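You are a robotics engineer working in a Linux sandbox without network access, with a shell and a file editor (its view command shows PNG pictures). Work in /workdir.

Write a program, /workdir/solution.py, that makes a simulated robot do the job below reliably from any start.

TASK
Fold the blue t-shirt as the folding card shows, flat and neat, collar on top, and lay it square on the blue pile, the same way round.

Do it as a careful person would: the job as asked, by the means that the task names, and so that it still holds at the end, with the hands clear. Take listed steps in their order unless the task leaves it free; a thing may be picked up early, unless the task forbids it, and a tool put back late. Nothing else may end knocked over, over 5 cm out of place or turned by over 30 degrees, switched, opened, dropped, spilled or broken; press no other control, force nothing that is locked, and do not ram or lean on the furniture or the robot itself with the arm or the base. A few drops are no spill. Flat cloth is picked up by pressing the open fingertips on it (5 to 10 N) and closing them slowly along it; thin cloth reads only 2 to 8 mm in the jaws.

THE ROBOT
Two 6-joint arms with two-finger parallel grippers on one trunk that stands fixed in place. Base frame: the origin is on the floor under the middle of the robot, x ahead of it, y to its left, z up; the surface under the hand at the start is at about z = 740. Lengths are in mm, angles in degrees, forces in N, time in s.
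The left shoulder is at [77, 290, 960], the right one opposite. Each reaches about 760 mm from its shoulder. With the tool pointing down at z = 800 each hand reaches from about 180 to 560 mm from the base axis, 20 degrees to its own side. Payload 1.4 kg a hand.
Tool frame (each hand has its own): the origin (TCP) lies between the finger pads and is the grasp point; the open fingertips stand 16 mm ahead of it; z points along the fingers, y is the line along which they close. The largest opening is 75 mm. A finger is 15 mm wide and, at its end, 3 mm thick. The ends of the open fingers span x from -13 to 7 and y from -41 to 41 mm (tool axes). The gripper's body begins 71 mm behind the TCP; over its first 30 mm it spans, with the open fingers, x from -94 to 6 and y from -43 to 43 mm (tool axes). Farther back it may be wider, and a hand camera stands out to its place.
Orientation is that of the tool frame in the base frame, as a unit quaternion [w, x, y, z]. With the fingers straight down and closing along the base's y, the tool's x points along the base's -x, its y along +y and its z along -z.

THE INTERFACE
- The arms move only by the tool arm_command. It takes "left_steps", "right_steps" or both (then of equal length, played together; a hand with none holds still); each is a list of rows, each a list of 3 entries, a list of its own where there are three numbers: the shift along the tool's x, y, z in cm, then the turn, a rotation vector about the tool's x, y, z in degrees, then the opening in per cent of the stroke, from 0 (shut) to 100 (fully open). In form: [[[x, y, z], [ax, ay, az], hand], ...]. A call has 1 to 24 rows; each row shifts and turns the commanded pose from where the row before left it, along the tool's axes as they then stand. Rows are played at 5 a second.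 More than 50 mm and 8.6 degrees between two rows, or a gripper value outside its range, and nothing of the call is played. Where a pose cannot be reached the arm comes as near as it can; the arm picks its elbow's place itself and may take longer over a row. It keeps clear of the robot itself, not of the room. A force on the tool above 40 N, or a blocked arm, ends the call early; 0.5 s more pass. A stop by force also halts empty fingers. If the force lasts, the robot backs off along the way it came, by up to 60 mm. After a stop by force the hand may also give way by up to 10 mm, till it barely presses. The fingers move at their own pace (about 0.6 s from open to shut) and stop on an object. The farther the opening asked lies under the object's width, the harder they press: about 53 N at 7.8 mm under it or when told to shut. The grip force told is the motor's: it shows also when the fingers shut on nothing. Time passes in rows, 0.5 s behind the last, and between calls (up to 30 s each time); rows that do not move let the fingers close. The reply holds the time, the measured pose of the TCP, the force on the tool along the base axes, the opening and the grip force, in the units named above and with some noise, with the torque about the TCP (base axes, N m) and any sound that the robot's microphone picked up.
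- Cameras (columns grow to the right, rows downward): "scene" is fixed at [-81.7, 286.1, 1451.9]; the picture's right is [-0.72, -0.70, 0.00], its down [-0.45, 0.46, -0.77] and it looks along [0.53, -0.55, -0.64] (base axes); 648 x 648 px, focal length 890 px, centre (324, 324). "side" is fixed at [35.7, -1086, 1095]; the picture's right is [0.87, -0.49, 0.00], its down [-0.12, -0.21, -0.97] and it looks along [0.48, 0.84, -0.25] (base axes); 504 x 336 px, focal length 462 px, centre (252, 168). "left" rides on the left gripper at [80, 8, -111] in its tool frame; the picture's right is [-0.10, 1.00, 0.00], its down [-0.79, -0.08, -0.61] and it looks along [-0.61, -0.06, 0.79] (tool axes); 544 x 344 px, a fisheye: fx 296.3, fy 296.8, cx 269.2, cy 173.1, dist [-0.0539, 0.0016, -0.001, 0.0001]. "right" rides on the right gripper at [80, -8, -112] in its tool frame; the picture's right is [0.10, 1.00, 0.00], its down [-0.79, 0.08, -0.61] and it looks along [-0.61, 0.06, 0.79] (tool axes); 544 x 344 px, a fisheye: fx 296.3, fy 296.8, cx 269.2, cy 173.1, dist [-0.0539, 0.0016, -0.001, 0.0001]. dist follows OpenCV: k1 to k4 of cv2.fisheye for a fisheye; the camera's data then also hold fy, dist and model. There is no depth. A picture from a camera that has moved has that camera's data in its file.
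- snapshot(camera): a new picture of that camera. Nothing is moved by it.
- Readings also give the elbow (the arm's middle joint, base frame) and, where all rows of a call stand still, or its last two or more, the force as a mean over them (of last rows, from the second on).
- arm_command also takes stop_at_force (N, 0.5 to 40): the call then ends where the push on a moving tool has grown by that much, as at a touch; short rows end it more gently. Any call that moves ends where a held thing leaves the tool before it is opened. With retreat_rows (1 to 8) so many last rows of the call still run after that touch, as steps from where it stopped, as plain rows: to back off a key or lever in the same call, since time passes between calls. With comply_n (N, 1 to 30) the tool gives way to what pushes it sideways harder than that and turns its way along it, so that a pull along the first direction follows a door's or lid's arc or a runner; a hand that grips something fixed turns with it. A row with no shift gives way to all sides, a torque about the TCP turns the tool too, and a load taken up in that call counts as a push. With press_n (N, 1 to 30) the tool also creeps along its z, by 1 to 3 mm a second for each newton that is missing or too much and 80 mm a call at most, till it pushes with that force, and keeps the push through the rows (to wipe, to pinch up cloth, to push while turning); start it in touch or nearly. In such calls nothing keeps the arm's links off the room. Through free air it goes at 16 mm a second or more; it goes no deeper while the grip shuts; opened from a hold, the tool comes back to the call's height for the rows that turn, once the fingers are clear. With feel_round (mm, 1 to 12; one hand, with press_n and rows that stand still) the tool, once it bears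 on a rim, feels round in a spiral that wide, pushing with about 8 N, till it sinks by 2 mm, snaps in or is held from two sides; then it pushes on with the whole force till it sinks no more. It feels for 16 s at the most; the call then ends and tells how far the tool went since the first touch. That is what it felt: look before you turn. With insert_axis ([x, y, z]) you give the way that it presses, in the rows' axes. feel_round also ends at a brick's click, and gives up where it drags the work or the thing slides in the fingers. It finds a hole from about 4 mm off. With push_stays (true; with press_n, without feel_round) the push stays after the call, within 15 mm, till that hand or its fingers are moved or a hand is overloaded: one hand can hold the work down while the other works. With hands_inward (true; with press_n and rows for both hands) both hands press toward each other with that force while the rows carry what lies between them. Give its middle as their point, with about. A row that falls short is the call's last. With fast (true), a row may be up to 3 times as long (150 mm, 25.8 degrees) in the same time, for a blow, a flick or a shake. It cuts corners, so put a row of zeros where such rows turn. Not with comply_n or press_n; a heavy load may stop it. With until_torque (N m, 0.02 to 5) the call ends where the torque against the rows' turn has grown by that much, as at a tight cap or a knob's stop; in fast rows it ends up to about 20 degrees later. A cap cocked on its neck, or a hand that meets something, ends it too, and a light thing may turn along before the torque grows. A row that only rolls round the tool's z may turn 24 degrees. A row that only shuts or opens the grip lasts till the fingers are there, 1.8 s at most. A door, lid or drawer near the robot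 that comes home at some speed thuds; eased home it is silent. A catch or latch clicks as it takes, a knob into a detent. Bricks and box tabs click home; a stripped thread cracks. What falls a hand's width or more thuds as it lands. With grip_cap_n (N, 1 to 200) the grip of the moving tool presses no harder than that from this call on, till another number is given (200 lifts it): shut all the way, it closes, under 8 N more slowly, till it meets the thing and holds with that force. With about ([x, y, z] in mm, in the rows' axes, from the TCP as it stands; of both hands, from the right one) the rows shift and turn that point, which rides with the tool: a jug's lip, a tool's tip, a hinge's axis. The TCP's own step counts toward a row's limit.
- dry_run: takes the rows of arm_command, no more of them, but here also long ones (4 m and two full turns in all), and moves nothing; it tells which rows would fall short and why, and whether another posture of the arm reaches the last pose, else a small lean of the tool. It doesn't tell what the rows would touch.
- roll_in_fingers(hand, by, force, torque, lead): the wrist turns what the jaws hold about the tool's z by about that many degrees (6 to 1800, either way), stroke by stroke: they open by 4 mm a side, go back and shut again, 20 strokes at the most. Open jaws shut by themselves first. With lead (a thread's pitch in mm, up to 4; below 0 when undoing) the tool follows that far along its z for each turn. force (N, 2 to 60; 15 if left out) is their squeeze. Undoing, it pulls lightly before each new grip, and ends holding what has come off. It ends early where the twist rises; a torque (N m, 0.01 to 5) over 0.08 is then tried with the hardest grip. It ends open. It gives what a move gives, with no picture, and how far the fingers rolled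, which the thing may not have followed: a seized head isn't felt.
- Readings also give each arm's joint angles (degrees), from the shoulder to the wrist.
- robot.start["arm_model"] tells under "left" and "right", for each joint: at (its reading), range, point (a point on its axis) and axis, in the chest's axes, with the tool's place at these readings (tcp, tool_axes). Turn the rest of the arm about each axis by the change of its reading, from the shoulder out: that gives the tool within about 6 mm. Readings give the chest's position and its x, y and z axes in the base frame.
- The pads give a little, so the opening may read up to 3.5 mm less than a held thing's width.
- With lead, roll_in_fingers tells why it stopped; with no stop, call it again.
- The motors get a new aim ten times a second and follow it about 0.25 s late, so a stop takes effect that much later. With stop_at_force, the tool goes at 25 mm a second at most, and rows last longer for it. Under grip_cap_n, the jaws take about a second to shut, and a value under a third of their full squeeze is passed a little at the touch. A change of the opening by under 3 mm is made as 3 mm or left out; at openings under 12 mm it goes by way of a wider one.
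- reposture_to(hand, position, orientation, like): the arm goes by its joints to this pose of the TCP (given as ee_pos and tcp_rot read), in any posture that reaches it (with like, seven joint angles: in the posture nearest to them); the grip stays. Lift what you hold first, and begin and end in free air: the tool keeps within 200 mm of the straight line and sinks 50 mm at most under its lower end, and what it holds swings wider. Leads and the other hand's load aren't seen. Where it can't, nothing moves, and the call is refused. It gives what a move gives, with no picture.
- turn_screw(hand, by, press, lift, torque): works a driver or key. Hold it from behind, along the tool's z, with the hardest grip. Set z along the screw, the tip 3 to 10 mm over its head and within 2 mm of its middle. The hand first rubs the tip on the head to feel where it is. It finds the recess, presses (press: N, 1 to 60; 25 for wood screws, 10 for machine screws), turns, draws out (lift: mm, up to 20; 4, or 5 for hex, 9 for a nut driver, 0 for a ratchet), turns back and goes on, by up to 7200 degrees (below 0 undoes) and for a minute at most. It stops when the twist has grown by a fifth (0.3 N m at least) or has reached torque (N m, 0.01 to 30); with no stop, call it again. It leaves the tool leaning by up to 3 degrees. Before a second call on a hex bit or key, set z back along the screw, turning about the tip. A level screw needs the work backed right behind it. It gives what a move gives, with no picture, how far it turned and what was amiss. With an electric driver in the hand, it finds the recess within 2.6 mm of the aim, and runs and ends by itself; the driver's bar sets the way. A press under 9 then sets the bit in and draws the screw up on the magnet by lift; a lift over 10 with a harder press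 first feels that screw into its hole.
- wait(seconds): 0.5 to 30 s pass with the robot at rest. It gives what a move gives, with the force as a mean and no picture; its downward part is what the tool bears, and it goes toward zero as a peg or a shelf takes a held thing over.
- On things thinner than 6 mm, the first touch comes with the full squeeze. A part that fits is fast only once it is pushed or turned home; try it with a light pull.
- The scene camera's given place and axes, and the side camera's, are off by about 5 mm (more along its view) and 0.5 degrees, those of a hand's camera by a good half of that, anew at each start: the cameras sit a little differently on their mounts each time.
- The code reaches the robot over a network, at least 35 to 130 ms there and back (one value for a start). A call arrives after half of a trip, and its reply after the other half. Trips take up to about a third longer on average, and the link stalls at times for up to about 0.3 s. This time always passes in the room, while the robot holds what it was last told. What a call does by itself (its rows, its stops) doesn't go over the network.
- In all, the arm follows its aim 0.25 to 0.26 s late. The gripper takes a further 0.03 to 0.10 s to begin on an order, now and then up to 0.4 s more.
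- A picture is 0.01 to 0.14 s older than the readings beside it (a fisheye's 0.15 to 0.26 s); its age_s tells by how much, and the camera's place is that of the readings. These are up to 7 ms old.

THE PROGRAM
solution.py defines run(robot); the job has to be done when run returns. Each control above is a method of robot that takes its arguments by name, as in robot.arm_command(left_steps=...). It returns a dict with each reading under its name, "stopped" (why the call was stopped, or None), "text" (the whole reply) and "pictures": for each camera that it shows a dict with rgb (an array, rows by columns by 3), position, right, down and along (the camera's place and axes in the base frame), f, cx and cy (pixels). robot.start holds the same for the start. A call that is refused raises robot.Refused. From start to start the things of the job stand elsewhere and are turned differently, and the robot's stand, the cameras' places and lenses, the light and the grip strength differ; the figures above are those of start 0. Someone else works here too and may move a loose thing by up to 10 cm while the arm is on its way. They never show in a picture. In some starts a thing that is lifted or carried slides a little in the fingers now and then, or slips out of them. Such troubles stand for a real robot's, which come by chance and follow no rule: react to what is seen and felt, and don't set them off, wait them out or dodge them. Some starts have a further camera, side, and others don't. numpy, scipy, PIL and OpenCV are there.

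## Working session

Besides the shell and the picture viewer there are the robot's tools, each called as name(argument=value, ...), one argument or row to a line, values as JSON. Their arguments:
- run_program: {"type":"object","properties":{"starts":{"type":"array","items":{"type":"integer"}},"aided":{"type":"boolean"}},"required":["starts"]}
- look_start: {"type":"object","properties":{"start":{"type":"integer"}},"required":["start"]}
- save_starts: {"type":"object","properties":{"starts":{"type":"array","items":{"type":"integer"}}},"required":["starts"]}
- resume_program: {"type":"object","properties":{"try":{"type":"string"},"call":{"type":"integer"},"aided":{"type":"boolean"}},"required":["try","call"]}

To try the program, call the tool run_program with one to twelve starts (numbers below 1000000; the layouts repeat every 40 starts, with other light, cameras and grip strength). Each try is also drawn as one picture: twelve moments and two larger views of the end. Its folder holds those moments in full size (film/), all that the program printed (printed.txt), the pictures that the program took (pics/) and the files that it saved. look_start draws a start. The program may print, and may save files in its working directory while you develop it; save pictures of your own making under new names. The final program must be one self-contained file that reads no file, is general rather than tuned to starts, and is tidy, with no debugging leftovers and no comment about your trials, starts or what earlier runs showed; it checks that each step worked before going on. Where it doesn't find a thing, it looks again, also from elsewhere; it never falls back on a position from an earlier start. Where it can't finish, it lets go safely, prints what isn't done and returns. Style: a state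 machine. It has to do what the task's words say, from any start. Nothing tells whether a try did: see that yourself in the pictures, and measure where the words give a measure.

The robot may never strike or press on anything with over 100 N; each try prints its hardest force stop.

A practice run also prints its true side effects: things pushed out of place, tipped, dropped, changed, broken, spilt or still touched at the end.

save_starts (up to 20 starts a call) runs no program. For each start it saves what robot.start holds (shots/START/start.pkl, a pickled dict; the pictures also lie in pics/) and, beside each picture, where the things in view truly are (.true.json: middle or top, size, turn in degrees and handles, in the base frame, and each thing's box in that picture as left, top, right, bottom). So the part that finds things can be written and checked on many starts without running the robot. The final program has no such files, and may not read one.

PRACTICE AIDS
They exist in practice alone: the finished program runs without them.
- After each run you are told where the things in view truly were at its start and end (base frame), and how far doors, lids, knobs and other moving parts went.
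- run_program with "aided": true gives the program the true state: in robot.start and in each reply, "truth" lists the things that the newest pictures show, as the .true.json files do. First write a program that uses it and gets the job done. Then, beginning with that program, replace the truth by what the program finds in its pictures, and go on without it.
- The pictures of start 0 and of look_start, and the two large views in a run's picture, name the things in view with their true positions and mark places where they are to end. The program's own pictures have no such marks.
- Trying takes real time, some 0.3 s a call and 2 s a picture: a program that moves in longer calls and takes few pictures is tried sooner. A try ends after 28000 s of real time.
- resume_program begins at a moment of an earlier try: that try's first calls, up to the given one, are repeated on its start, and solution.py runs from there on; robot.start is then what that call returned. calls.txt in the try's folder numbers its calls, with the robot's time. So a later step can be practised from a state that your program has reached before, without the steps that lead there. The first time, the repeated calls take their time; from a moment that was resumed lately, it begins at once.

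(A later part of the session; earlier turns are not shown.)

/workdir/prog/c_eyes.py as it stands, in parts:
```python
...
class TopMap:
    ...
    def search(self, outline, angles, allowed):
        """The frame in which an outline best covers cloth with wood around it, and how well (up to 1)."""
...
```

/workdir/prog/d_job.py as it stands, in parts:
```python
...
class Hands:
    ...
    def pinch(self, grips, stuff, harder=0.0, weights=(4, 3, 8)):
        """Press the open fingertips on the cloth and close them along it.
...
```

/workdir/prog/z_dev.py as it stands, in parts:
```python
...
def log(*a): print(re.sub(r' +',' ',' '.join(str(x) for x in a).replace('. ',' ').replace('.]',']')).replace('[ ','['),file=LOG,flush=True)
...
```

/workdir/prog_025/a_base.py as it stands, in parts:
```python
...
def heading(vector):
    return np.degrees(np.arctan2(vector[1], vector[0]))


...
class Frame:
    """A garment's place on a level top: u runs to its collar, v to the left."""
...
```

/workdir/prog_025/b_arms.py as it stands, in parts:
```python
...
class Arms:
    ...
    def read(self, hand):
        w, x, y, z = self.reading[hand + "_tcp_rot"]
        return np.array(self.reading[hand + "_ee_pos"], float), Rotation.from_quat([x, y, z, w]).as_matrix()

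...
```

View /workdir/v/t31.png

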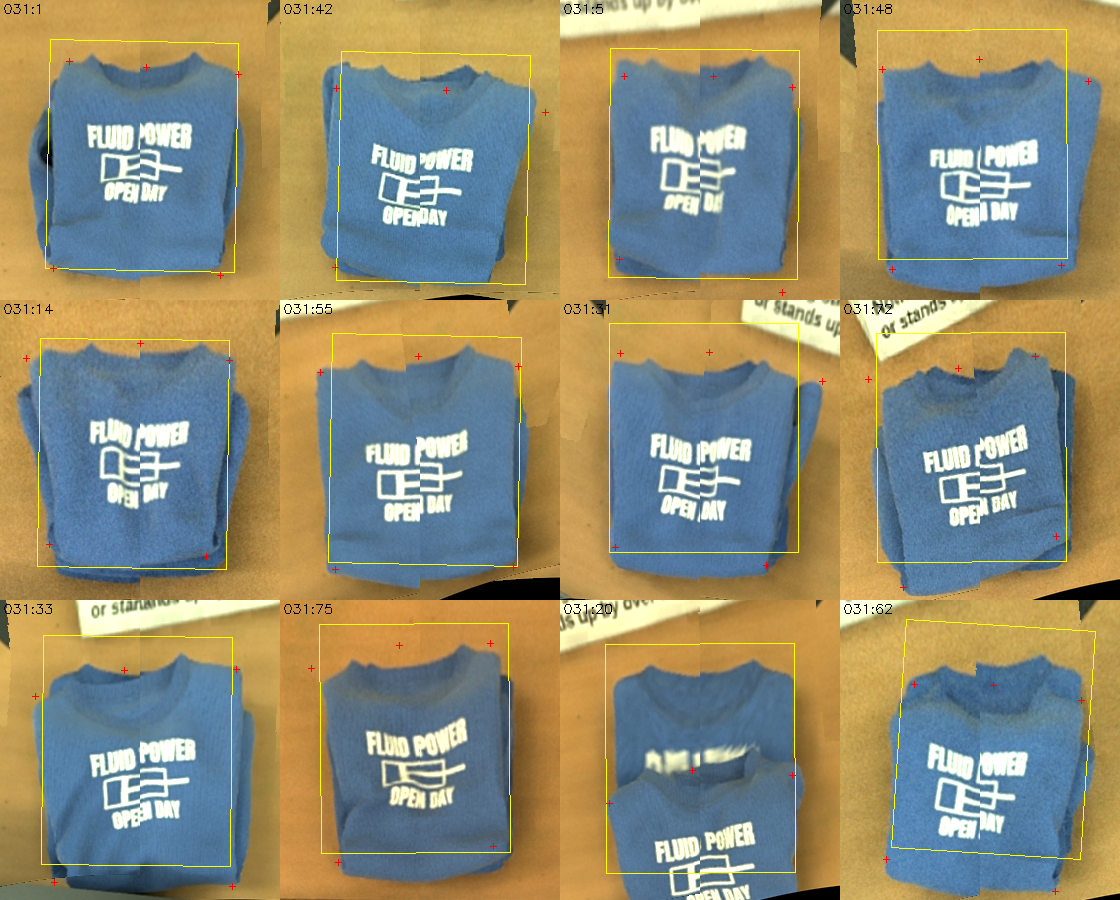

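```bash
cd /workdir; cat > tools/lay.sh <<'E'
#!/bin/bash
cd /workdir; for d in $(ls -d runs/$1_start* | sort -t t -k3 -n); do s=${d##*start}; l=$d/log.txt; echo "$s size $(grep '^ bundle' $l | tail -1 | sed 's/.*\[/[/') ERR $(grep '^ pile ' $l | tail -1 | sed 's/.*ERR//;s/array//;s/np.float64//;s/[(),]//g') tips $(grep '^ tips' $l | tail -1 | sed 's/tips//;s/array//g;s/[(),.]//g')"; grep -E 'T (lay|FINAL)|^ print' $l | sed 's/own.*neck/neck/;s/, / /g;s/corners//' | cut -c1-110 | awk '/print/{p=$0;next}{print "   "$0, p; p=""}' | head -${2:-9}; done
E
chmod +x tools/lay.sh; tools/lay.sh 031 | cut -c1-150
```

```text
1 size [225.4 185.9 172 ] ERR  [5.1 1.7] 1.2 tips   [[-80 57 29] [-83 -60 20]]
    T lay neck [90 1 2]  [[82 -91] [98 69] [-96 97] [-105 -82]] top 42 
    T FINAL neck [92 1 2]  [[82 -89] [99 70] [-116 87] [-118 -80]] top 39  print [-18 10] -5.0 neck [100 -0]
    T FINAL neck [89 -3 2]  [[83 -94] [93 75] [-114 85] [-122 -80]] top 37  print [-16 2] -14.5 neck [99 -28]
    T FINAL neck [88 -3 2]  [[83 -94] [93 75] [-114 85] [-122 -79]] top 37  print [-16 3] -9.5 neck [101 -17]
    T FINAL neck [88 -3 2]  [[83 -94] [93 75] [-114 86] [-119 -81]] top 37  print [-16 6] -13.5 neck [100 -22]
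5 size [215.7 182.4 175.4] ERR  [13.3 4 ] 0.5 tips   [[-66 59 28] [-85 -55 18]]
    T lay neck [67 -22 5]  [[50 -110] [86 65] [-81 88] [-119 -77]] top 46 
    T FINAL neck [69 -21 2]  [[52 -110] [88 66] [-95 90] [-136 -74]] top 40  print [-33 2] -12.5 neck [83 -24]
    T FINAL neck [87 -9 2]  [[66 -97] [87 78] [-96 87] [-130 -78]] top 38  print [-28 11] -12.0 neck [88 -14]
    T FINAL neck [89 -8 2]  [[76 -89] [87 79] [-96 85] [-128 -80]] top 42  print [-24 -1] -8.0 neck [94 -17]
    T FINAL neck [88 -8 2]  [[77 -88] [87 80] [-96 85] [-128 -79]] top 42  print [-25 7] -6.5 neck [93 -7]
14 size [214.1 175.9 164.4] ERR  [3.3 -6.9] 0.7 tips   [[-90 47 26] [-85 -61 19]]
    T lay neck [97 -21 2]  [[-95 -83] [89 -101] [92 93] [-87 85]] top 41 
    T FINAL neck [100 -21 2]  [[91 -102] [95 94] [-92 81] [-108 -79]] top 41  print [-20 -17] -1.5 neck [99 -20]
    T FINAL neck [110 -6 2]  [[94 -95] [94 108] [-92 83] [-102 -74]] top 40  print [-14 -0] 2.5 neck [104 5]
20 size [218.2 178.2 177.4] ERR  [8.4 -0.9] -0.4 tips   [[-104 71 24] [-97 -42 24]]
    T lay neck [-11 9 2]  [[-9 -87] [-19 94] [-145 77] [-127 -72]] top 60 
    T FINAL neck [-12 9 6]  [[-164 -93] [-16 -89] [-49 93] [-181 65]] top 51  print [-103 -1] 9.5 neck [14 19]
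    T FINAL neck [-12 8 5]  [[-165 -94] [-16 -91] [-45 91] [-185 65]] top 49  print [-103 -8] 10.0 neck [14 12]
    T FINAL neck [-12 8 5]  [[-166 -95] [-16 -91] [-44 92] [-185 65]] top 48  print [-105 -5] 8.5 neck [13 12]
    T FINAL neck [-12 8 5]  [[-167 -94] [-17 -92] [-44 92] [-186 65]] top 48  print [-104 -9] 8.5 neck [14 9]
31 size [220.8 173.8 172.3] ERR  [-12.2 3.7] -0.0 tips   [[-97 60 27] [-103 -48 21]]
    T lay neck [78 -5 4]  [[-106 -65] [55 -118] [81 85] [-97 82]] top 43 
    T FINAL neck [80 -2 2]  [[-127 -60] [56 -118] [84 85] [-118 83]] top 35  print [-33 9] -6.0 neck [85 -3]
    T FINAL neck [84 -6 2]  [[-128 -61] [56 -118] [85 84] [-110 89]] top 35  print [-30 8] -9.0 neck [87 -10]
    T FINAL neck [86 -6 2]  [[-127 -62] [57 -118] [85 84] [-109 89]] top 36  print [-30 5] -4.5 neck [89 -4]
33 size [229 191 171.6] ERR  [0.3 -4.2] 0.5 tips   [[-95 54 47] [-99 -64 25]]
    T lay neck [71 25 2]  [[-107 -103] [81 -86] [43 111] [-116 83]] top 62 
    T FINAL neck [72 24 2]  [[-134 -99] [81 -87] [45 111] [-142 70]] top 35  print [-45 2] 10.5 neck [72 23]
    T FINAL neck [79 13 2]  [[-134 -98] [82 -98] [53 101] [-132 81]] top 36  print [-35 -8] 8.5 neck [83 10]
    T FINAL neck [80 14 2]  [[-135 -96] [82 -98] [54 102] [-132 81]] top 36  print [-35 -5] 6.5 neck [83 8]
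42 size [216.4 176.8 181.7] ERR  [16.8 13 ] 1.2 tips   [[-69 69 29] [-82 -51 18]]
    T lay neck [76 -15 5]  [[54 -114] [77 96] [-88 88] [-115 -71]] top 51 
    T FINAL neck [77 -12 2]  [[57 -111] [77 98] [-102 95] [-136 -67]] top 37  print [-39 -0] -4.0 neck [80 -9]
48 size [225.1 187.4 186.7] ERR  [-6.3 -7.6] -0.2 tips   [[-95 57 29] [-98 -75 19]]
    T lay neck [77 -11 3]  [[-107 -85] [63 -112] [72 88] [-100 85]] top 47 
    T FINAL neck [80 -12 2]  [[-122 -88] [65 -112] [75 86] [-123 81]] top 36  print [-39 -7] -3.0 neck [80 -13]
    T FINAL neck [85 -7 2]  [[-121 -89] [62 -116] [75 90] [-125 81]] top 38  print [-36 -5] -1.0 neck [83 -7]
55 size [223.1 195.6 184.6] ERR  [0.4 4.6] 1.0 tips   [[-89 69 24] [-88 -63 20]]
    T lay neck [89 15 2]  [[86 -85] [71 113] [-105 89] [-101 -89]] top 37 
    T FINAL neck [91 15 2]  [[87 -86] [72 113] [-122 88] [-115 -90]] top 35  print [-34 6] 4.0 neck [85 14]
    T FINAL neck [93 10 2]  [[86 -91] [76 107] [-120 87] [-115 -90]] top 34  print [-32 2] 3.5 neck [87 9]
    T FINAL neck [93 8 2]  [[85 -92] [76 106] [-121 87] [-116 -90]] top 35  print [-31 2] 1.5 neck [88 5]
62 size [217.8 187.7 177.5] ERR  [-4.7 3.4] 0.7 tips   [[-109 71 31] [-109 -48 21]]
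    T lay neck [60 -4 5]  [[48 -91] [80 47] [-114 91] [-130 -74]] top 45 
    T FINAL neck [57 0 2]  [[46 -88] [77 52] [-123 100] [-144 -71]] top 46  print [-41 2] -11.5 neck [75 -21]
    T FINAL neck [55 3 2]  [[46 -86] [51 82] [-125 99] [-147 -71]] top 46  print [-44 5] -10.5 neck [73 -17]
    T FINAL neck [55 4 2]  [[46 -86] [51 82] [-125 98] [-147 -71]] top 46  print [-44 4] -9.5 neck [73 -15]
    T FINAL neck [54 3 2]  [[44 -86] [50 83] [-126 99] [-148 -72]] top 46  print [-44 4] -9.0 neck [73 -15]
72 size [224.7 182.3 161.7] ERR  [-2.9 -9 ] -0.2 tips   [[-99 46 32] [-79 -69 21]]
    T lay neck [80 24 2]  [[94 -55] [62 111] [-116 85] [-77 -80]] top 41 
    T FINAL neck [81 24 2]  [[94 -55] [63 112] [-140 68] [-91 -81]] top 39  print [-29 3] 9.0 neck [89 21]
    T FINAL neck [79 14 2]  [[92 -63] [68 103] [-139 68] [-89 -85]] top 39  print [-30 -3] 8.0 neck [88 14]
    T FINAL neck [79 14 2]  [[92 -64] [68 103] [-140 68] [-89 -85]] top 39  print [-30 -3] 8.0 neck [88 14]
    T FINAL neck [79 13 2]  [[91 -64] [69 102] [-140 68] [-89 -85]] top 39  print [-30 -3] 8.0 neck [88 14]
75 size [229.3 177.3 158.5] ERR  [-12.1 -5.4] -0.3 tips   [[-102 46 31] [-104 -60 20]]
    T lay neck [88 17 2]  [[-96 -76] [94 -73] [67 105] [-108 76]] top 47 
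    T FINAL neck [90 17 2]  [[-105 -77] [95 -74] [69 105] [-124 78]] top 43  print [-23 4] 7.5 neck [95 20]
    T FINAL neck [93 15 2]  [[-108 -78] [95 -76] [71 103] [-124 77]] top 42  print [-20 -1] 0.0 neck [99 -1]
```

```bash
cd /workdir; cat tools/t31.py; grep -A26 '== pick_up' runs/031_start5/log.txt | cut -c1-220
```

```text
# t31.py runs : skew of the held bundle before lifting vs after the lay
import sys; sys.path.insert(0,'/workdir/tools'); from dv import *
R=[]
for run in sys.argv[1:]:
  for d in sorted(glob.glob(f'/workdir/runs/{run}_start*'),key=lambda d:int(d.split('start')[1])):
    s=int(d.split('start')[1]); T=open(d+'/log.txt').read(); B=T.split('== ')
    for i,blk in enumerate(B):
        if not blk.startswith('lay_on_pile') or 'T lay' not in blk: continue
        call=int(re.search(r'call (\d+)',blk).group(1)); S=pickle.load(open(f'{d}/s_{call:03d}.pkl','rb')); J=restore(S['job']); b=J['bundle']
        last=[x for x in B[:i] if x.startswith('inspect_bundle')][-1]; l=re.search(r'own (\[\[.*?\]\]) neck (\[.*?\]) corners (\[\[.*?\]\])',last); own0,neck0,C0=(np.array(eval(g)) for g in l.groups())
        L=[l for l in blk.split('\n') if re.match(r' #\d+ (pinch|carry)',l)]; k=[j for j,l in enumerate(L) if 'carry' in l][0]
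        tips=[np.array(x.split(),float) for x in re.findall(r'\| [lr] \[([^\]]*)\]',L[k-1])]; e=[np.array(x.split(),float) for x in re.findall(r' e\[([^\]]*)\]',L[k-1])]
        r,l_=[b.local(t) for t in tips]; pred=dot(neck0[:2]-(r+l_)/2,unit(l_-r)); r2,l2=[b.local(t+x) for t,x in zip(tips,e)]; pred2=dot(neck0[:2]-(r2+l2)/2,unit(l2-r2))
        l=re.search(r'T lay own (\[\[.*?\]\]) neck (\[.*?\]) corners (\[\[.*?\]\])',blk); own,neck,C=(np.array(eval(g)) for g in l.groups())
        h=re.search(r'T hang own (\[\[.*?\]\]) neck (\[.*?\])',blk); hn=eval(h.group(2))
        g=[float(x) for x in re.findall(r' g([\d.]+)',L[-1])]
        print(run,s,'neck0',neck0[:2],'hem0',own0[:2,:2].mean(0),'tips r,l',r.round(),l_.round(),'pred %.0f %.0f'%(pred,pred2),'hang',hn,'neck',neck[:2],'hem',own[:2,:2].mean(0),g); R.append((pred,pred2,neck[1],min(g)>5,hn[1]))
R=np.array(R,float); ok=R[:,3]>0; print(np.corrcoef(R[ok][:,[0,1,2,4]].T).round(2),R[ok].std(0),R[ok].mean(0))
== pick_up call 113 t190 real2231
 #114 travel t195 | r [490 -102 824] A[87 28 0] e[2 -4 -6] r[0 -1 -0] F[-4 -1 1] g73.9 | l [497 32 825] A[-93 34 0] e[2 3 -1] r[-0 -0 1] F[-6 2 0] g73.5 
 #115 pinch t196 | r [490 -102 789] A[87 28 0] e[1 -3 -6] r[1 -1 -0] F[-0 -0 2] g73.9 | l [497 32 790] A[-93 34 0] e[-0 2 -3] r[-1 -0 0] F[0 1 1] g73.5 
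 shift left [-17.5 -7.5 0 ]
 shift right [1.2 11.5 0 ]
 #118 pinch t198 | r [491 -91 783] A[87 28 0] e[2 4 -1] r[-0 0 -0] F[-2 -1 1] g58.0 | l [480 24 784] A[-93 34 0] e[-4 -3 -7] r[0 0 -1] F[4 -1 -1] g57.5 
 #119 bear t200 | r [491 -91 745] A[87 28 0] e[-1 3 9] r[-1 -0 1] F[-3 -3 10] g58.0 | l [480 24 746] A[-93 34 0] e[-3 -3 2] r[0 0 -1] F[-2 1 5] g57.5 
 #120 bear t201 | r [491 -91 745] A[87 28 0] e[-1 3 9] r[-1 -0 1] F[-3 -3 9] g58.0 | l [480 24 746] A[-93 34 0] e[-4 -2 -0] r[1 0 -1] F[-2 2 9] g57.5 
 #121 pinch t203 | r [476 -90 745] A[87 28 0] e[10 9 9] r[-1 2 -1] F[4 -1 5] g6.0 | l [466 25 746] A[-93 34 0] e[1 -7 1] r[1 2 -1] F[4 -2 7] g6.4 
 #124 pick_up t206 | r [378 -90 1067] A[86 32 -5] e[-1 -0 -5] r[0 -0 0] F[-0 0 -1] g6.0 | l [384 33 1043] A[-92 34 0] e[4 -3 1] r[0 1 1] F[0 -1 -1] g6.4 
== carry_to_pile call 124 t206 real2502
 #125 carry_to_pile t211 | r [522 -407 1051] A[84 22 -26] e[-3 10 -9] r[1 2 2] F[-5 3 -3] g5.9 | l [529 -284 1028] A[-75 90 14] e[-6 -4 -1] r[-1 -1 -0] F[-5 4 -0] g6.2 
 T hang own [[100, 23, 37], [88, -58, 48], [115, 31, 151], [119, -24, 136]] neck [166, 2, 53] corners [[132, -81], [170, 21], [111, 85], [50, -62]] top 252
 tips [array([129., 63., 225]), array([132., -47., 240])]
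== lay_on_pile call 128 t211 real2619
 #130 lay_on_pile t220 | r [294 -393 822] A[84 19 4] e[7 3 -2] r[1 2 -2] F[2 1 5] g5.9 | l [325 -271 822] A[-93 40 2] e[4 -6 8] r[0 2 1] F[-4 6 1] g6.2 
 T lay own [[63, 31, 8], [25, -64, 19], [-13, 40, 15], [-13, -36, 18]] neck [67, -22, 5] corners [[50, -110], [86, 65], [-81, 88], [-119, -77]] top 46
 tips [array([-66., 59., 28]), array([-85., -55., 18])]
 landing [0 0] 122
 #132 release t231 | r [288 -433 902] A[80 14 7] e[6 -3 -3] r[1 -1 -2] F[-0 2 -2] g36.1 | l [324 -231 902] A[-93 40 2] e[4 -3 -2] r[-0 0 1] F[-0 0 -1] g36.4 
== inspect_pile call 132 t231 real3074
 #133 travel t236 | r [290 -310 910] A[0 0 0] e[-4 -1 -7] r[-0 -1 0] F[-3 -0 -2] g74.1 | l [300 330 910] A[0 0 0] e[-2 3 -4] r[-1 -1 0] F[-3 -2 -1] g75.0 
 #135 travel t237 | r [317 -278 987] A[-2 5 0] e[1 -1 -7] r[-0 -0 0] F[-3 -2 -2] g74.1 
 #137 travel t239 | r [310 -387 987] A[-2 4 0] e[-3 -0 -7] r[0 -1 -0] F[-3 1 -2] g74.1 
 print [-33 2] -12.5 neck [83 -24]
 T FINAL own [[64, 32, 6], [27, -64, 18], [-12, 39, 16], [-12, -35, 18]] neck [69, -21, 2] corners [[52, -110], [88, 66], [-95, 90], [-136, -74]] top 40
 piles [([390.0, -341.0, 792.0], -94.0), ([400.0, -346.0, 771.0], -93.0), ([394.0, -342.0, 750.0], -95.0)]
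```

```bash
cd /workdir; cat > tools/t36.py <<'E'
# skew after the lay against what is known at the fold pinch
import sys; sys.path.insert(0,'/workdir/tools'); from dv import *
R=[]; arr=lambda x:np.array(x.split(),float)
for run in sys.argv[1:]:
  for d in sorted(glob.glob(f'/workdir/runs/{run}_start*'),key=lambda d:int(d.split('start')[1])):
    s=int(d.split('start')[1]); T=open(d+'/log.txt').read()
    if 'T lay' not in T or s%40 in(20,22): continue
    T=T[:T.index('\n',T.index(' tips',T.index('T lay')))]; k=max(T.rfind('== pick_up'),T.rfind('== find_pile')); blk=T[k:]
    bl=re.findall(r'\n bundle \[([^\]]*)\] (\S+)',T)[-1]; b=Frame(arr(bl[0]),float(bl[1]))
    sh={h:arr(x) for h,x in re.findall(r'shift (left|right) \[([^\]]*)\]',blk)}
    if len(sh)<2: continue
    l=re.findall(r' #\d+ pinch.*',blk)[-1]; e=[arr(x) for x in re.findall(r' e\[([^\]]*)\]',l)]; g=[float(x) for x in re.findall(r' g([\d.]+)',l)]
    tips=np.array(eval(blk[blk.rindex(' tips')+5:].replace('array','').replace('. ','.,').replace(' ',',').replace(',,',',').replace('[,','[').lstrip(',')))
    own,neck,C=(np.array(eval(g_)) for g_ in re.search(r'T lay own (\[\[.*?\]\]) neck (\[.*?\]) corners (\[\[.*?\]\])',blk).groups())
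    own0,neck0,C0=(np.array(eval(g_)) for g_ in re.findall(r'T inspect_bundle own (\[\[.*?\]\]) neck (\[.*?\]) corners (\[\[.*?\]\])',T)[-1])
    def fold(C): f=C[np.argsort(C[:,0])[:2]]; return f[np.argsort(-f[:,1])]
    f=fold(C); f0=fold(C0); sk=np.degrees(np.arctan2(f[0,0]-f[1,0],f[0,1]-f[1,1])); sk0=np.degrees(np.arctan2(f0[0,0]-f0[1,0],f0[0,1]-f0[1,1]))
    ax=-heading(neck[:2]-f.mean(0)); ax0=-heading(neck0[:2]-f0.mean(0))
    row=[(sh['left']-sh['right'])@b.u,(e[1]-e[0])@b.u,tips[0,0]-tips[1,0],sk0,ax0,sk,ax,f.mean(0)[0],f.mean(0)[1],neck[0],neck[1],min(g)]; R.append(row)
    print(run,'%3d'%s,'sd %4.0f ed %4.0f td %4.0f | before fold %3.0f axis %3.0f | after fold %3.0f axis %3.0f | fold %4.0f %3.0f neck %4.0f %3.0f g %.1f'%tuple(row))
R=np.array(R); R=R[R[:,-1]>4]; np.set_printoptions(precision=2,suppress=True)
for name,y in(('fold',5),('axis',6),('neck v',10)):
    A=np.c_[R[:,:3],np.ones(len(R))]; c=np.linalg.lstsq(A,R[:,y],rcond=None)[0]; print(name,c,'std',R[:,y].std().round(1),'->',(R[:,y]-A@c).std().round(1))
E
python3 tools/t36.py 022 024 025 031
```

```text
022   0 sd   21 ed    7 td   -2 | before fold  -3 axis  -1 | after fold   0 axis  -6 | fold  -88   2 neck  106  22 g 7.8
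022   4 sd    2 ed    2 td    5 | before fold  -0 axis  -0 | after fold   1 axis  -4 | fold -103   8 neck  110  22 g 5.5
022   7 sd   -3 ed  -11 td    0 | before fold  -3 axis   0 | after fold  -4 axis  -9 | fold  -94  -7 neck   71  18 g 4.3
022  17 sd   -4 ed   -1 td    2 | before fold   2 axis   1 | after fold   1 axis   5 | fold  -91   1 neck   94 -16 g 6.4
022  23 sd  -19 ed   -2 td    2 | before fold   6 axis   2 | after fold  -4 axis   2 | fold -102  -2 neck   93 -11 g 6.4
022  24 sd    5 ed    1 td    0 | before fold  -1 axis   1 | after fold  -4 axis  -4 | fold -102  -9 neck   89   5 g 6.8
022  25 sd    2 ed    3 td    0 | before fold  -3 axis  -0 | after fold   0 axis  -5 | fold  -90  -4 neck   92  14 g 6.5
022  28 sd    4 ed    5 td    1 | before fold  -2 axis  -1 | after fold   1 axis  -1 | fold  -86  -1 neck   99   2 g 7.1
022  29 sd   -6 ed   -7 td    2 | before fold  -3 axis  -2 | after fold   4 axis   5 | fold  -92   8 neck  113 -11 g 6.1
022  34 sd   -5 ed   -9 td   10 | before fold   5 axis   0 | after fold   7 axis  11 | fold  -84  -1 neck  111 -40 g 6.7
024   3 sd   -6 ed    3 td   -4 | before fold   2 axis   4 | after fold   0 axis   0 | fold  -90   1 neck   89   0 g 6.8
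024   4 sd   -6 ed    5 td    0 | before fold  -0 axis   1 | after fold  -1 axis  -4 | fold -111   8 neck   98  24 g 6.4
024   7 sd    0 ed    0 td    7 | before fold  -2 axis   1 | after fold  -3 axis  -6 | fold  -98  -6 neck   84  12 g 7.6
024  17 sd    0 ed    1 td    8 | before fold  -4 axis   1 | after fold  -0 axis  -8 | fold  -98  -4 neck   85  22 g 7.1
024  23 sd    0 ed    1 td    0 | before fold  -3 axis  -0 | after fold  -3 axis  -7 | fold -102  -3 neck   96  22 g 6.4
024  24 sd  -14 ed   -3 td    4 | before fold   4 axis   2 | after fold   1 axis  10 | fold  -97   3 neck   98 -31 g 7.4
024  25 sd   -8 ed   -6 td    3 | before fold  -3 axis  -2 | after fold  -3 axis   8 | fold -105  -4 neck   74 -29 g 7.0
024  28 sd   -4 ed    0 td    0 | before fold   0 axis   1 | after fold   1 axis   6 | fold  -90   3 neck  101 -18 g 6.9
024  29 sd   -2 ed    8 td   -6 | before fold  -4 axis  -1 | after fold  -0 axis   0 | fold -106  -4 neck  105  -4 g 6.8
024  34 sd    1 ed   -7 td    4 | before fold  -5 axis  -2 | after fold   2 axis   6 | fold  -94 -10 neck  111 -30 g 7.0
024  38 sd   -2 ed    7 td   -1 | before fold  -0 axis  -1 | after fold  -4 axis -11 | fold  -98   2 neck   71  36 g 7.5
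025   0 sd   -6 ed   -2 td    7 | before fold  -2 axis  -2 | after fold  -1 axis  -1 | fold  -98   1 neck   91   5 g 6.8
025   3 sd   -9 ed   -1 td   -9 | before fold   1 axis   2 | after fold  -3 axis   3 | fold  -94  -0 neck   91 -10 g 4.7
025   4 sd   -9 ed    5 td   -2 | before fold   2 axis   2 | after fold  -2 axis  -0 | fold -108   4 neck   90   5 g 6.2
025   7 sd  -26 ed  -10 td  -24 | before fold   6 axis   2 | after fold -14 axis  -6 | fold -100   3 neck   79  22 g 3.4
025  17 sd   -6 ed   -2 td   -5 | before fold  -2 axis  -0 | after fold  -1 axis   2 | fold  -93  -4 neck   81 -10 g 6.7
025  23 sd   -3 ed    5 td    2 | before fold  -2 axis  -0 | after fold  -1 axis   3 | fold -106  -8 neck  100 -18 g 4.1
025  24 sd   -3 ed    1 td    4 | before fold  -0 axis   3 | after fold   0 axis  -3 | fold -107  -3 neck   88   8 g 4.0
025  25 sd   -8 ed   -6 td   -8 | before fold  -1 axis  -0 | after fold  -9 axis  -3 | fold -100  -4 neck   80   6 g 4.0
025  28 sd    2 ed    4 td    3 | before fold  -3 axis  -0 | after fold   2 axis   2 | fold  -94  -2 neck   98  -8 g 6.9
025  29 sd    4 ed    5 td    0 | before fold  -5 axis  -1 | after fold   2 axis   4 | fold -101  -4 neck  102 -19 g 6.3
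025  34 sd   -8 ed   -9 td  -11 | before fold   3 axis  -0 | after fold  -5 axis  -0 | fold  -90  -8 neck   82  -7 g 4.0
025  38 sd   -7 ed    1 td  -10 | before fold   1 axis  -3 | after fold  -4 axis   8 | fold -103   0 neck   97 -27 g 3.9
031   1 sd    3 ed    7 td    3 | before fold  -1 axis   2 | after fold   3 axis   2 | fold -100   8 neck   90   1 g 4.5
031   5 sd   18 ed    8 td   19 | before fold  -4 axis   1 | after fold  13 axis   9 | fold -100   6 neck   67 -22 g 6.0
031  14 sd    3 ed   -2 td   -5 | before fold  -1 axis  -1 | after fold   3 axis   7 | fold  -91   1 neck   97 -21 g 4.1
031  31 sd   -4 ed    3 td    6 | before fold  -2 axis   1 | after fold   4 axis   4 | fold -102   8 neck   78  -5 g 6.1
031  33 sd    8 ed    9 td    4 | before fold  -5 axis   0 | after fold  -3 axis -11 | fold -112 -10 neck   71  25 g 6.0
031  42 sd   12 ed   10 td   13 | before fold  -4 axis  -1 | after fold  10 axis   8 | fold -102   8 neck   76 -15 g 4.7
031  48 sd    7 ed   -5 td    3 | before fold  -3 axis  -2 | after fold   2 axis   3 | fold -104   0 neck   77 -11 g 6.3
031  55 sd   -5 ed    3 td   -1 | before fold   0 axis   1 | after fold  -1 axis  -4 | fold -103   0 neck   89  15 g 4.3
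031  72 sd  -28 ed   -9 td  -20 | before fold   6 axis   0 | after fold -13 axis  -7 | fold  -96   2 neck   80  24 g 4.8
031  75 sd   -8 ed   -0 td    2 | before fold   2 axis   1 | after fold  -5 axis  -5 | fold -102   0 neck   88  17 g 6.1
fold [ 0.16 -0.01  0.39 -0.23] std 4.3 -> 2.7
axis [-0.07 -0.24  0.41 -0.29] std 6.0 -> 5.4
neck v [ 0.07  1.19 -1.13 -0.35] std 18.9 -> 17.0
```

```bash
cd /workdir; for s in 1 5 14 31 33 42 48 55 72 75; do echo $s; grep -E 'T hang|T lay|^ tips' runs/031_start$s/log.txt | sed 's/, / /g;s/array//g' | tr '\n' ' ' | sed 's/corners[^t]*top [0-9]*//g;s/ T lay/\n T lay/'; echo; done; cat var/v26.py; cat tools/film.py
```

```text
1
 T hang own [[111 62 44] [105 -73 56] [116 34 126] [133 -21 122]] neck [125 -4 48]   tips [([121. 63. 244]) ([125. -55. 245])] 
 T lay own [[24 75 15] [39 -71 21] [21 51 19] [31 -20 15]] neck [90 1 2]   tips [([-80. 57. 29]) ([-83. -60. 20])] 
5
 T hang own [[100 23 37] [88 -58 48] [115 31 151] [119 -24 136]] neck [166 2 53]   tips [([129. 63. 225]) ([132. -47. 240])] 
 T lay own [[63 31 8] [25 -64 19] [-13 40 15] [-13 -36 18]] neck [67 -22 5]   tips [([-66. 59. 28]) ([-85. -55. 18])] 
14
 T hang own [[67 71 44] [77 -58 42] [108 57 107] [115 -35 76]] neck [127 -4 33]   tips [([122. 53. 244]) ([124. -59. 233])] 
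 T lay own [[68 80 10] [53 -65 15] [35 47 12] [69 -39 17]] neck [97 -21 2]   tips [([-90. 47. 26]) ([-85. -61. 19])] 
31
 T hang own [[71 43 59] [76 -62 57] [100 67 132] [113 -51 121]] neck [122 -7 48]   tips [([108. 62. 239]) ([109. -47. 244])] 
 T lay own [[66 55 9] [60 -99 11] [17 63 15] [19 -48 14]] neck [78 -5 4]   tips [([-97. 60. 27]) ([-103. -48. 21])] 
33
 T hang own [[59 62 87] [111 -65 73] [72 62 119] [126 -19 144]] neck [93 22 59]   tips [([103. 66. 266]) ([120. -52. 251])] 
 T lay own [[26 79 9] [47 -106 1] [30 36 2] [-3 -30 19]] neck [71 25 2]   tips [([-95. 54. 47]) ([-99. -64. 25])] 
42
 T hang own [[114 43 36] [85 -75 57] [121 36 107] [125 -40 133]] neck [129 -9 51]   tips [([130. 74. 221]) ([139. -44. 246])] 
 T lay own [[90 73 16] [40 -83 11] [30 31 6] [-3 -43 18]] neck [76 -15 5]   tips [([-69. 69. 29]) ([-82. -51. 18])] 
48
 T hang own [[80 55 74] [83 -63 60] [123 38 113] [125 -48 128]] neck [140 -15 49]   tips [([116. 61. 240]) ([112. -67. 244])] 
 T lay own [[54 74 5] [58 -75 12] [28 21 6] [11 -49 25]] neck [77 -11 3]   tips [([-95. 57. 29]) ([-98. -75. 19])] 
55
 T hang own [[112 53 53] [106 -60 58] [108 43 122] [127 -42 122]] neck [113 15 47]   tips [([119. 74. 246]) ([119. -60. 239])] 
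 T lay own [[73 93 11] [60 -59 11] [24 42 6] [26 -35 12]] neck [89 15 2]   tips [([-89. 69. 24]) ([-88. -63. 20])] 
72
 T hang own [[97 54 65] [84 -28 47] [88 51 133] [138 -50 118]] neck [107 4 49]   tips [([117. 50. 257]) ([116. -68. 228])] 
 T lay own [[40 102 -4] [61 -20 4] [-1 62 5] [33 -43 34]] neck [80 24 2]   tips [([-99. 46. 32]) ([-79. -69. 21])] 
75
 T hang own [[58 57 84] [79 -62 88] [88 61 117] [122 -54 132]] neck [132 3 45]   tips [([105. 51. 249]) ([106. -59. 245])] 
 T lay own [[31 63 9] [40 -62 9] [18 74 20] [16 -44 23]] neck [88 17 2]   tips [([-102. 46. 31]) ([-104. -60. 20])] 
RESUME={7:('025',98),38:('025',96),0:('025',87),4:('025',97),3:('025',98)}
STOP='inspect_pile'
_move=Arms.move
def variant():
    def move(s,paths,*a):
        n=len(paths['left']) if 'left' in paths else 0
        if n!=LAY['count']+2: return _move(s,paths,*a)
        for k in range(0,n,3):
            ok=_move(s,{h:p[k:k+3] for h,p in paths.items()},*a)
            for c in ('scene','side'): SPY.snapshot(c,'film')
        return ok
    Arms.move=move
# film.py out run start tag cams : all pictures of a tag in a row per camera
import sys; sys.path.insert(0,'/workdir/tools'); from common import *
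out,run,s,tag=sys.argv[1:5]; H=int(os.environ.get('H',230)); rows=[]
for cam in sys.argv[5:]:
    ims=[]
    for f in sorted(glob.glob(f'/workdir/runs/{run}_start{s}/p_{tag}_{cam}_*.pkl'),key=lambda f:f[-7:])[eval('slice('+os.environ.get('SL','None')+')')]:
        c=pickle.load(open(f,'rb')); im=c['rgb'][:,:,::-1]; c={k:np.array(v) if isinstance(v,(list,tuple)) else v for k,v in c.items()}
        if c.get('model')=='fisheye': im=im[::-1,::-1][:,100:444]
        else:
            ctr=np.array(truth(int(s)%40)[1][0]['centre'])+[0,0,float(os.environ.get('DZ',80))]; u=proj(c,ctr); r=c['f']*float(os.environ.get('RAD',170))/np.linalg.norm(ctr-c['position'])
            im=cv2.getRectSubPix(np.ascontiguousarray(im),(int(2*r),int(2*r)),(float(u[0]),float(u[1])))
        im=cv2.resize(im,(H,H),interpolation=cv2.INTER_CUBIC).astype(np.float32); ims.append(np.clip(im*min(2.2,225/np.percentile(im.max(2),85)),0,255).astype(np.uint8))
    rows.append(np.hstack(ims))
cv2.imwrite(out,np.vstack(rows))
```

```bash
cd /workdir; for s in 72 75 33; do grep -A9 '== square_up' runs/031_start$s/log.txt | grep -E 'bear|push|==' | cut -c1-120 | head -12; done; grep -B1 -A1 '^ !' runs/031_start33/log.txt | cut -c1-250 | head -40
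```

```text
== square_up call 135 t230 real3179
 #137 push t235 | r [432 -298 842] A[81 0 0] e[-4 -3 -2] r[1 -1 1] F[1 -1 2] g72.6 
 #138 bear t237 | r [432 -298 808] A[81 0 0] e[2 -1 -2] r[1 -0 -0] F[1 -1 4] g72.6 
 #139 bear t239 | r [432 -298 808] A[81 0 0] e[2 -1 -2] r[1 -0 -0] F[-0 -0 2] g72.6 
 #140 bear t240 | r [432 -298 808] A[81 0 0] e[3 -1 -5] r[1 0 -0] F[1 0 5] g72.6 
 #141 push t242 | r [434 -316 808] A[71 0 0] e[-2 0 -5] r[-0 -0 0] F[-4 2 2] g72.6 
== inspect_pile call 142 t244 real3348
== square_up call 148 t251 real3362
 #150 push t256 | r [429 -304 842] A[80 0 0] e[-0 -2 -3] r[1 -0 0] F[0 -0 2] g72.6 
 #151 bear t258 | r [429 -304 808] A[80 0 0] e[2 -1 -2] r[1 -0 0] F[0 0 3] g72.6 
 #152 bear t259 | r [429 -304 808] A[80 0 0] e[2 -1 -3] r[1 0 0] F[-0 -0 3] g72.6 
 #153 push t262 | r [436 -314 808] A[71 0 0] e[-6 -1 -5] r[-0 -1 1] F[-6 1 3] g72.6 
== square_up call 121 t215 real2920
 #123 push t220 | r [400 -268 842] A[98 0 0] e[-7 -4 -2] r[1 -0 2] F[-0 -1 2] g73.5 
 #124 bear t222 | r [400 -268 808] A[98 0 0] e[-1 -2 -2] r[1 -0 0] F[-1 -0 4] g73.5 
 #125 bear t224 | r [400 -268 808] A[98 0 0] e[-2 -2 -3] r[1 -0 0] F[-2 -1 4] g73.5 
 #126 push t226 | r [407 -285 808] A[90 0 0] e[-5 -2 -3] r[-1 -1 1] F[-5 1 2] g73.5 
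== inspect_pile call 127 t227 real3062
== square_up call 166 t294 real3442
 #168 push t300 | r [309 -321 842] A[107 0 0] e[-12 -2 -0] r[1 0 4] F[0 -0 2] g73.9 
 #169 bear t302 | r [309 -321 808] A[107 0 0] e[-6 -1 -1] r[1 -0 3] F[-0 0 6] g73.9 
 #170 bear t303 | r [309 -321 808] A[107 0 0] e[-6 -2 -1] r[2 -0 3] F[1 0 6] g73.9 
 #171 push t306 | r [319 -337 808] A[95 0 0] e[-2 -5 0] r[-0 -2 2] F[-3 1 2] g73.9 
== inspect_pile call 172 t307 real3555
== square_up call 178 t315 real3568
 #180 push t321 | r [320 -331 842] A[105 0 0] e[-9 -4 -5] r[1 -0 4] F[-0 -0 1] g73.9 
 #181 bear t323 | r [320 -331 808] A[105 0 0] e[-6 -4 -2] r[1 -1 3] F[-2 1 6] g73.9 
 #182 bear t324 | r [320 -331 808] A[105 0 0] e[-5 -4 -2] r[1 -1 3] F[-3 0 5] g73.9 
 #183 push t327 | r [331 -328 808] A[96 0 0] e[-5 -6 -0] r[-0 -2 2] F[-4 -3 2] g73.9 
== inspect_pile call 184 t328 real3642
 #13 bear t27 | r [266 0 738] A[71 0 0] e[-2 -2 4] r[-1 -1 -0] F[-1 -1 5] g60.0 | l [215 255 738] A[-51 -11 -10] e[-9 4 9] r[-0 -2 -1] F[0 -2 4] g61.0 
 ! left hand out of reach, approached as far as the arm can: row 9 (row 9: the arm would meet the robot's body; short by 6.0 mm and 0.0 degrees)
 ! left hand out of reach, approached as far as the arm can: row 1 (row 1: the arm would meet the robot's body; short by 9.0 mm and 7.0 degrees)
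 ! left hand out of reach, approached as far as the arm can: row 1 (row 1: the arm would meet the robot's body; short by 17.0 mm and 3.0 degrees)
 ! left hand out of reach, approached as far as the arm can: row 1 (row 1: the arm would meet the robot's body; short by 22.0 mm and 6.0 degrees)
 ! right hand out of reach, approached as far as the arm can: row 1 (row 1: the arm would meet the robot's body; short by 7.0 mm and 2.0 degrees)
 ! left hand out of reach, approached as far as the arm can: row 1 (row 1: the arm would meet the robot's body; short by 9.0 mm and 7.0 degrees)
 ! right hand out of reach, approached as far as the arm can: row 1 (row 1: the arm would meet the robot's body; short by 6.0 mm and 3.0 degrees)
 ! left hand out of reach, approached as far as the arm can: row 1 (row 1: the arm would meet the robot's body; short by 9.0 mm and 7.0 degrees)
 ! right hand out of reach, approached as far as the arm can: row 1 (row 1: the arm would meet the robot's body; short by 5.0 mm and 3.0 degrees)
 #19 push t34 | r [218 -46 738] A[66 -6 4] e[-3 -10 8] r[2 -1 -3] F[1 0 0] g59.8 | l [203 213 738] A[-66 -1 -14] e[-10 22 12] r[15 -16 1] F[-2 2 1] g61.0 
 ! left hand out of reach, approached as far as the arm can: row 3 (row 3: the arm would meet the robot's body; short by 8.0 mm and 7.0 degrees)
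 #21 let_go t37 | r [218 -46 808] A[66 -6 4] e[2 4 -1] r[0 1 1] F[-0 0 -1] g59.8 | l [203 213 808] A[-66 -1 -14] e[15 -12 -4] r[-3 6 2] F[-1 -1 -1] g61.0 
```

```bash
cd /workdir; for s in 1 5 14 31 33 42 48 55 72 75; do l=runs/031_start$s/log.txt; echo "$s strip $(grep 'T inspect_shirt' $l | tail -1 | sed 's/.*own //;s/ neck.*//;s/, / /g') bundle $(grep 'T inspect_bundle' $l | tail -1 | sed 's/.*own //;s/ corners.*//;s/, / /g')"; done; python3 tools/rv.py v/s31.png 031 "1 5 14 31 33/42 48 55 72 75" inspect_shirt:-1
```

```text
1 strip [[-2 -94 9] [2 73 8] [341 -64 19] [323 36 25]] bundle [[107 -49 31] [84 77 38] [14 -58 15] [1 44 16]] neck [105 -6 3]
5 strip [[0 -64 13] [-13 62 8] [309 -59 16] [316 17 20]] bundle [[63 -44 48] [84 45 37] [13 -48 13] [17 30 16]] neck [108 4 3]
14 strip [[7 -72 9] [10 77 16] [342 -66 22] [349 43 22]] bundle [[56 -39 43] [84 36 36] [12 -72 20] [19 35 15]] neck [99 -2 3]
31 strip [[23 -73 19] [15 62 8] [358 -72 19] [371 45 16]] bundle [[82 -37 23] [29 43 38] [3 -65 15] [23 53 13]] neck [86 0 3]
33 strip [[-7 -86 8] [30 29 23] [316 -75 18] [313 49 14]] bundle [[50 -50 39] [81 28 11] [17 -77 13] [17 49 13]] neck [106 3 3]
42 strip [[-6 -86 15] [-2 63 10] [340 -78 17] [343 25 17]] bundle [[75 -40 56] [96 73 28] [28 -50 11] [29 53 13]] neck [106 12 3]
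48 strip [[6 -85 10] [5 76 8] [348 -61 17] [352 46 10]] bundle [[95 -70 24] [77 39 26] [20 -62 10] [22 47 7]] neck [102 -1 3]
55 strip [[12 -87 5] [38 13 11] [337 -70 18] [332 42 7]] bundle [[78 -49 26] [91 30 6] [10 -50 16] [10 63 6]] neck [97 4 3]
72 strip [[10 -79 14] [8 71 13] [340 -70 29] [348 70 7]] bundle [[65 -43 35] [75 62 33] [2 -70 21] [22 72 6]] neck [100 2 3]
75 strip [[16 -67 9] [20 75 17] [355 -74 23] [347 52 21]] bundle [[68 -54 28] [68 52 24] [8 -81 18] [-2 47 15]] neck [93 -3 3]
```

View /workdir/v/s31.png

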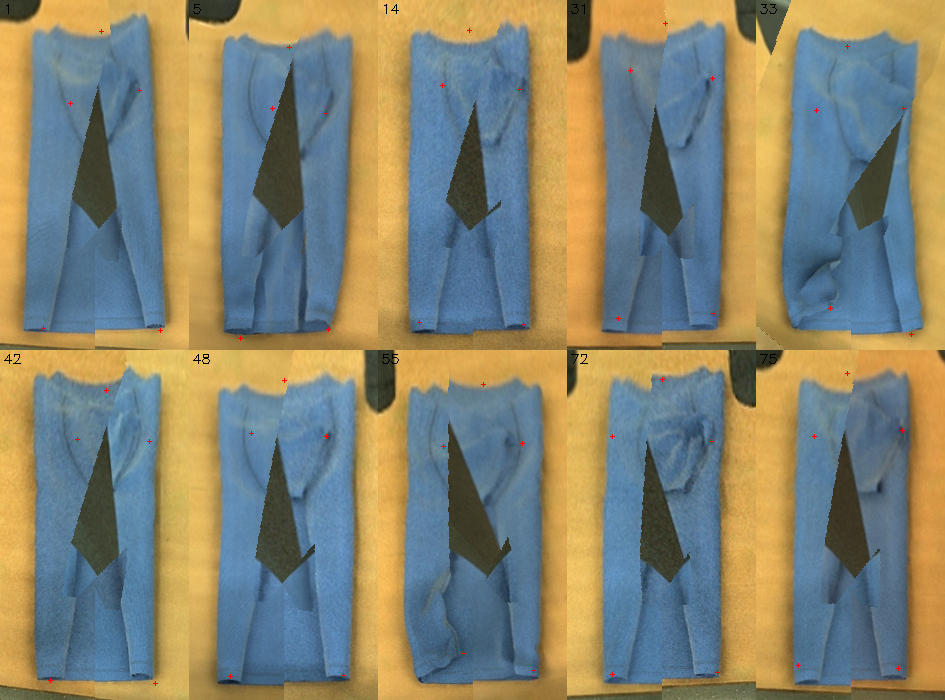

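```bash
cd /workdir; cat > tools/t37.py <<'E'
import sys; sys.path.insert(0,'/workdir/tools'); from dv import *
arr=lambda x:np.array(x.split(),float)
for run in sys.argv[1:]:
  for d in sorted(glob.glob(f'/workdir/runs/{run}_start*'),key=lambda d:int(d.split('start')[1])):
    s=int(d.split('start')[1]); T=open(d+'/log.txt').read()
    if 'T lay' not in T or s%40 in(20,22): continue
    def tr(tag,k=-1): return [np.array(eval(g)) for g in re.findall(r'T %s own (\[\[.*?\]\]) neck (\[.*?\]) corners (\[\[.*?\]\]) top (\S+)'%tag,T)[k]]
    w=re.findall(r'\{1: array\(\[([^\]]*)\]\), -1: array\(\[([^\]]*)\]',T)[-1]; w=[arr(x.replace(',',' ')) for x in w]
    o0=tr('inspect_shirt')[0]; ob,nb,cb,tb=tr('inspect_bundle'); oh=tr('hang')[0]; o,n,c,t=tr('FINAL',0); far=c[np.argsort(-c[:,0])[:2]]
    print(run,'%3d'%s,'hem %3.0f %3.0f sh %3.0f'%(w[0][0],w[1][0],w[0][1]+w[1][1]),'strip v',o0[:2,1],'bundle u',ob[:2,0],'v',ob[:2,1],'top',tb,'hang u',oh[:2,0],'v',oh[:2,1],'final u',o[:2,0],'v',o[:2,1],'far',np.sort(far[:,1]),'w',np.ptp(far[:,1]),'top',t)
E
python3 tools/t37.py 025 031 | sed 's/  */ /g;s/\[ /[/g'
```

```text
025 0 hem 78 72 sh 158 strip v [-33 69] bundle u [89 67] v [-50 41] top 43 hang u [53 66] v [28 -59] final u [45 34] v [42 -63] far [-82 90] w 172 top 40
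025 3 hem 79 80 sh 172 strip v [-53 64] bundle u [89 79] v [-27 76] top 42 hang u [90 79] v [39 -57] final u [48 34] v [57 -44] far [-94 85] w 179 top 43
025 4 hem 90 83 sh 154 strip v [-69 70] bundle u [78 82] v [-53 58] top 44 hang u [48 76] v [55 -61] final u [25 21] v [64 -81] far [-94 81] w 175 top 37
025 7 hem 82 73 sh 168 strip v [-65 59] bundle u [71 99] v [-56 35] top 47 hang u [69 81] v [75 -44] final u [42 52] v [106 -41] far [-64 114] w 178 top 43
025 17 hem 83 71 sh 170 strip v [-47 66] bundle u [86 81] v [-36 55] top 39 hang u [99 85] v [16 -55] final u [42 68] v [46 -61] far [-108 82] w 190 top 43
025 23 hem 81 90 sh 158 strip v [-48 23] bundle u [93 84] v [-41 41] top 42 hang u [64 79] v [42 -69] final u [52 43] v [53 -87] far [-115 65] w 180 top 40
025 24 hem 84 83 sh 164 strip v [-29 71] bundle u [112 75] v [-29 56] top 46 hang u [78 79] v [37 -50] final u [60 48] v [51 -69] far [-93 87] w 180 top 37
025 25 hem 77 70 sh 159 strip v [-100 46] bundle u [89 84] v [-82 26] top 45 hang u [95 91] v [69 -22] final u [45 56] v [75 -33] far [-83 96] w 179 top 43
025 28 hem 88 95 sh 168 strip v [-70 111] bundle u [90 72] v [-46 97] top 39 hang u [91 108] v [55 -83] final u [58 41] v [87 -86] far [-101 80] w 181 top 36
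025 29 hem 79 80 sh 169 strip v [-38 23] bundle u [79 75] v [-26 24] top 37 hang u [83 97] v [43 -50] final u [50 54] v [45 -80] far [-117 73] w 190 top 39
025 34 hem 82 79 sh 169 strip v [-65 57] bundle u [78 69] v [-55 57] top 35 hang u [88 76] v [46 -55] final u [35 53] v [57 -43] far [-88 83] w 171 top 37
025 38 hem 106 112 sh 146 strip v [-82 86] bundle u [70 106] v [-84 87] top 39 hang u [100 57] v [121 -75] final u [52 41] v [124 -95] far [-120 114] w 234 top 38
031 1 hem 100 100 sh 161 strip v [-94 73] bundle u [107 84] v [-49 77] top 48 hang u [111 105] v [62 -73] final u [25 41] v [76 -70] far [-89 70] w 159 top 39
031 5 hem 86 78 sh 181 strip v [-64 62] bundle u [63 84] v [-44 45] top 64 hang u [100 88] v [23 -58] final u [64 27] v [32 -64] far [-110 66] w 176 top 40
031 14 hem 87 85 sh 162 strip v [-72 77] bundle u [56 84] v [-39 36] top 52 hang u [67 77] v [71 -58] final u [71 55] v [81 -65] far [-102 94] w 196 top 41
031 31 hem 81 80 sh 166 strip v [-73 62] bundle u [82 29] v [-37 43] top 60 hang u [71 76] v [43 -62] final u [66 61] v [56 -98] far [-118 85] w 203 top 35
031 33 hem 96 98 sh 160 strip v [-86 29] bundle u [50 81] v [-50 28] top 56 hang u [59 111] v [62 -65] final u [27 47] v [79 -106] far [-87 111] w 198 top 35
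031 42 hem 85 83 sh 178 strip v [-86 63] bundle u [75 96] v [-40 73] top 60 hang u [114 85] v [43 -75] final u [90 41] v [75 -81] far [-111 98] w 209 top 37
031 48 hem 92 90 sh 182 strip v [-85 76] bundle u [95 77] v [-70 39] top 44 hang u [80 83] v [55 -63] final u [54 59] v [74 -77] far [-112 86] w 198 top 36
031 55 hem 92 95 sh 183 strip v [-87 13] bundle u [78 91] v [-49 30] top 43 hang u [112 106] v [53 -60] final u [74 60] v [93 -60] far [-86 113] w 199 top 35
031 72 hem 85 82 sh 162 strip v [-79 71] bundle u [65 75] v [-43 62] top 45 hang u [97 84] v [54 -28] final u [41 62] v [103 -21] far [-55 112] w 167 top 39
031 75 hem 83 81 sh 161 strip v [-67 75] bundle u [68 68] v [-54 52] top 41 hang u [58 79] v [57 -62] final u [31 40] v [63 -62] far [-74 105] w 179 top 43
```

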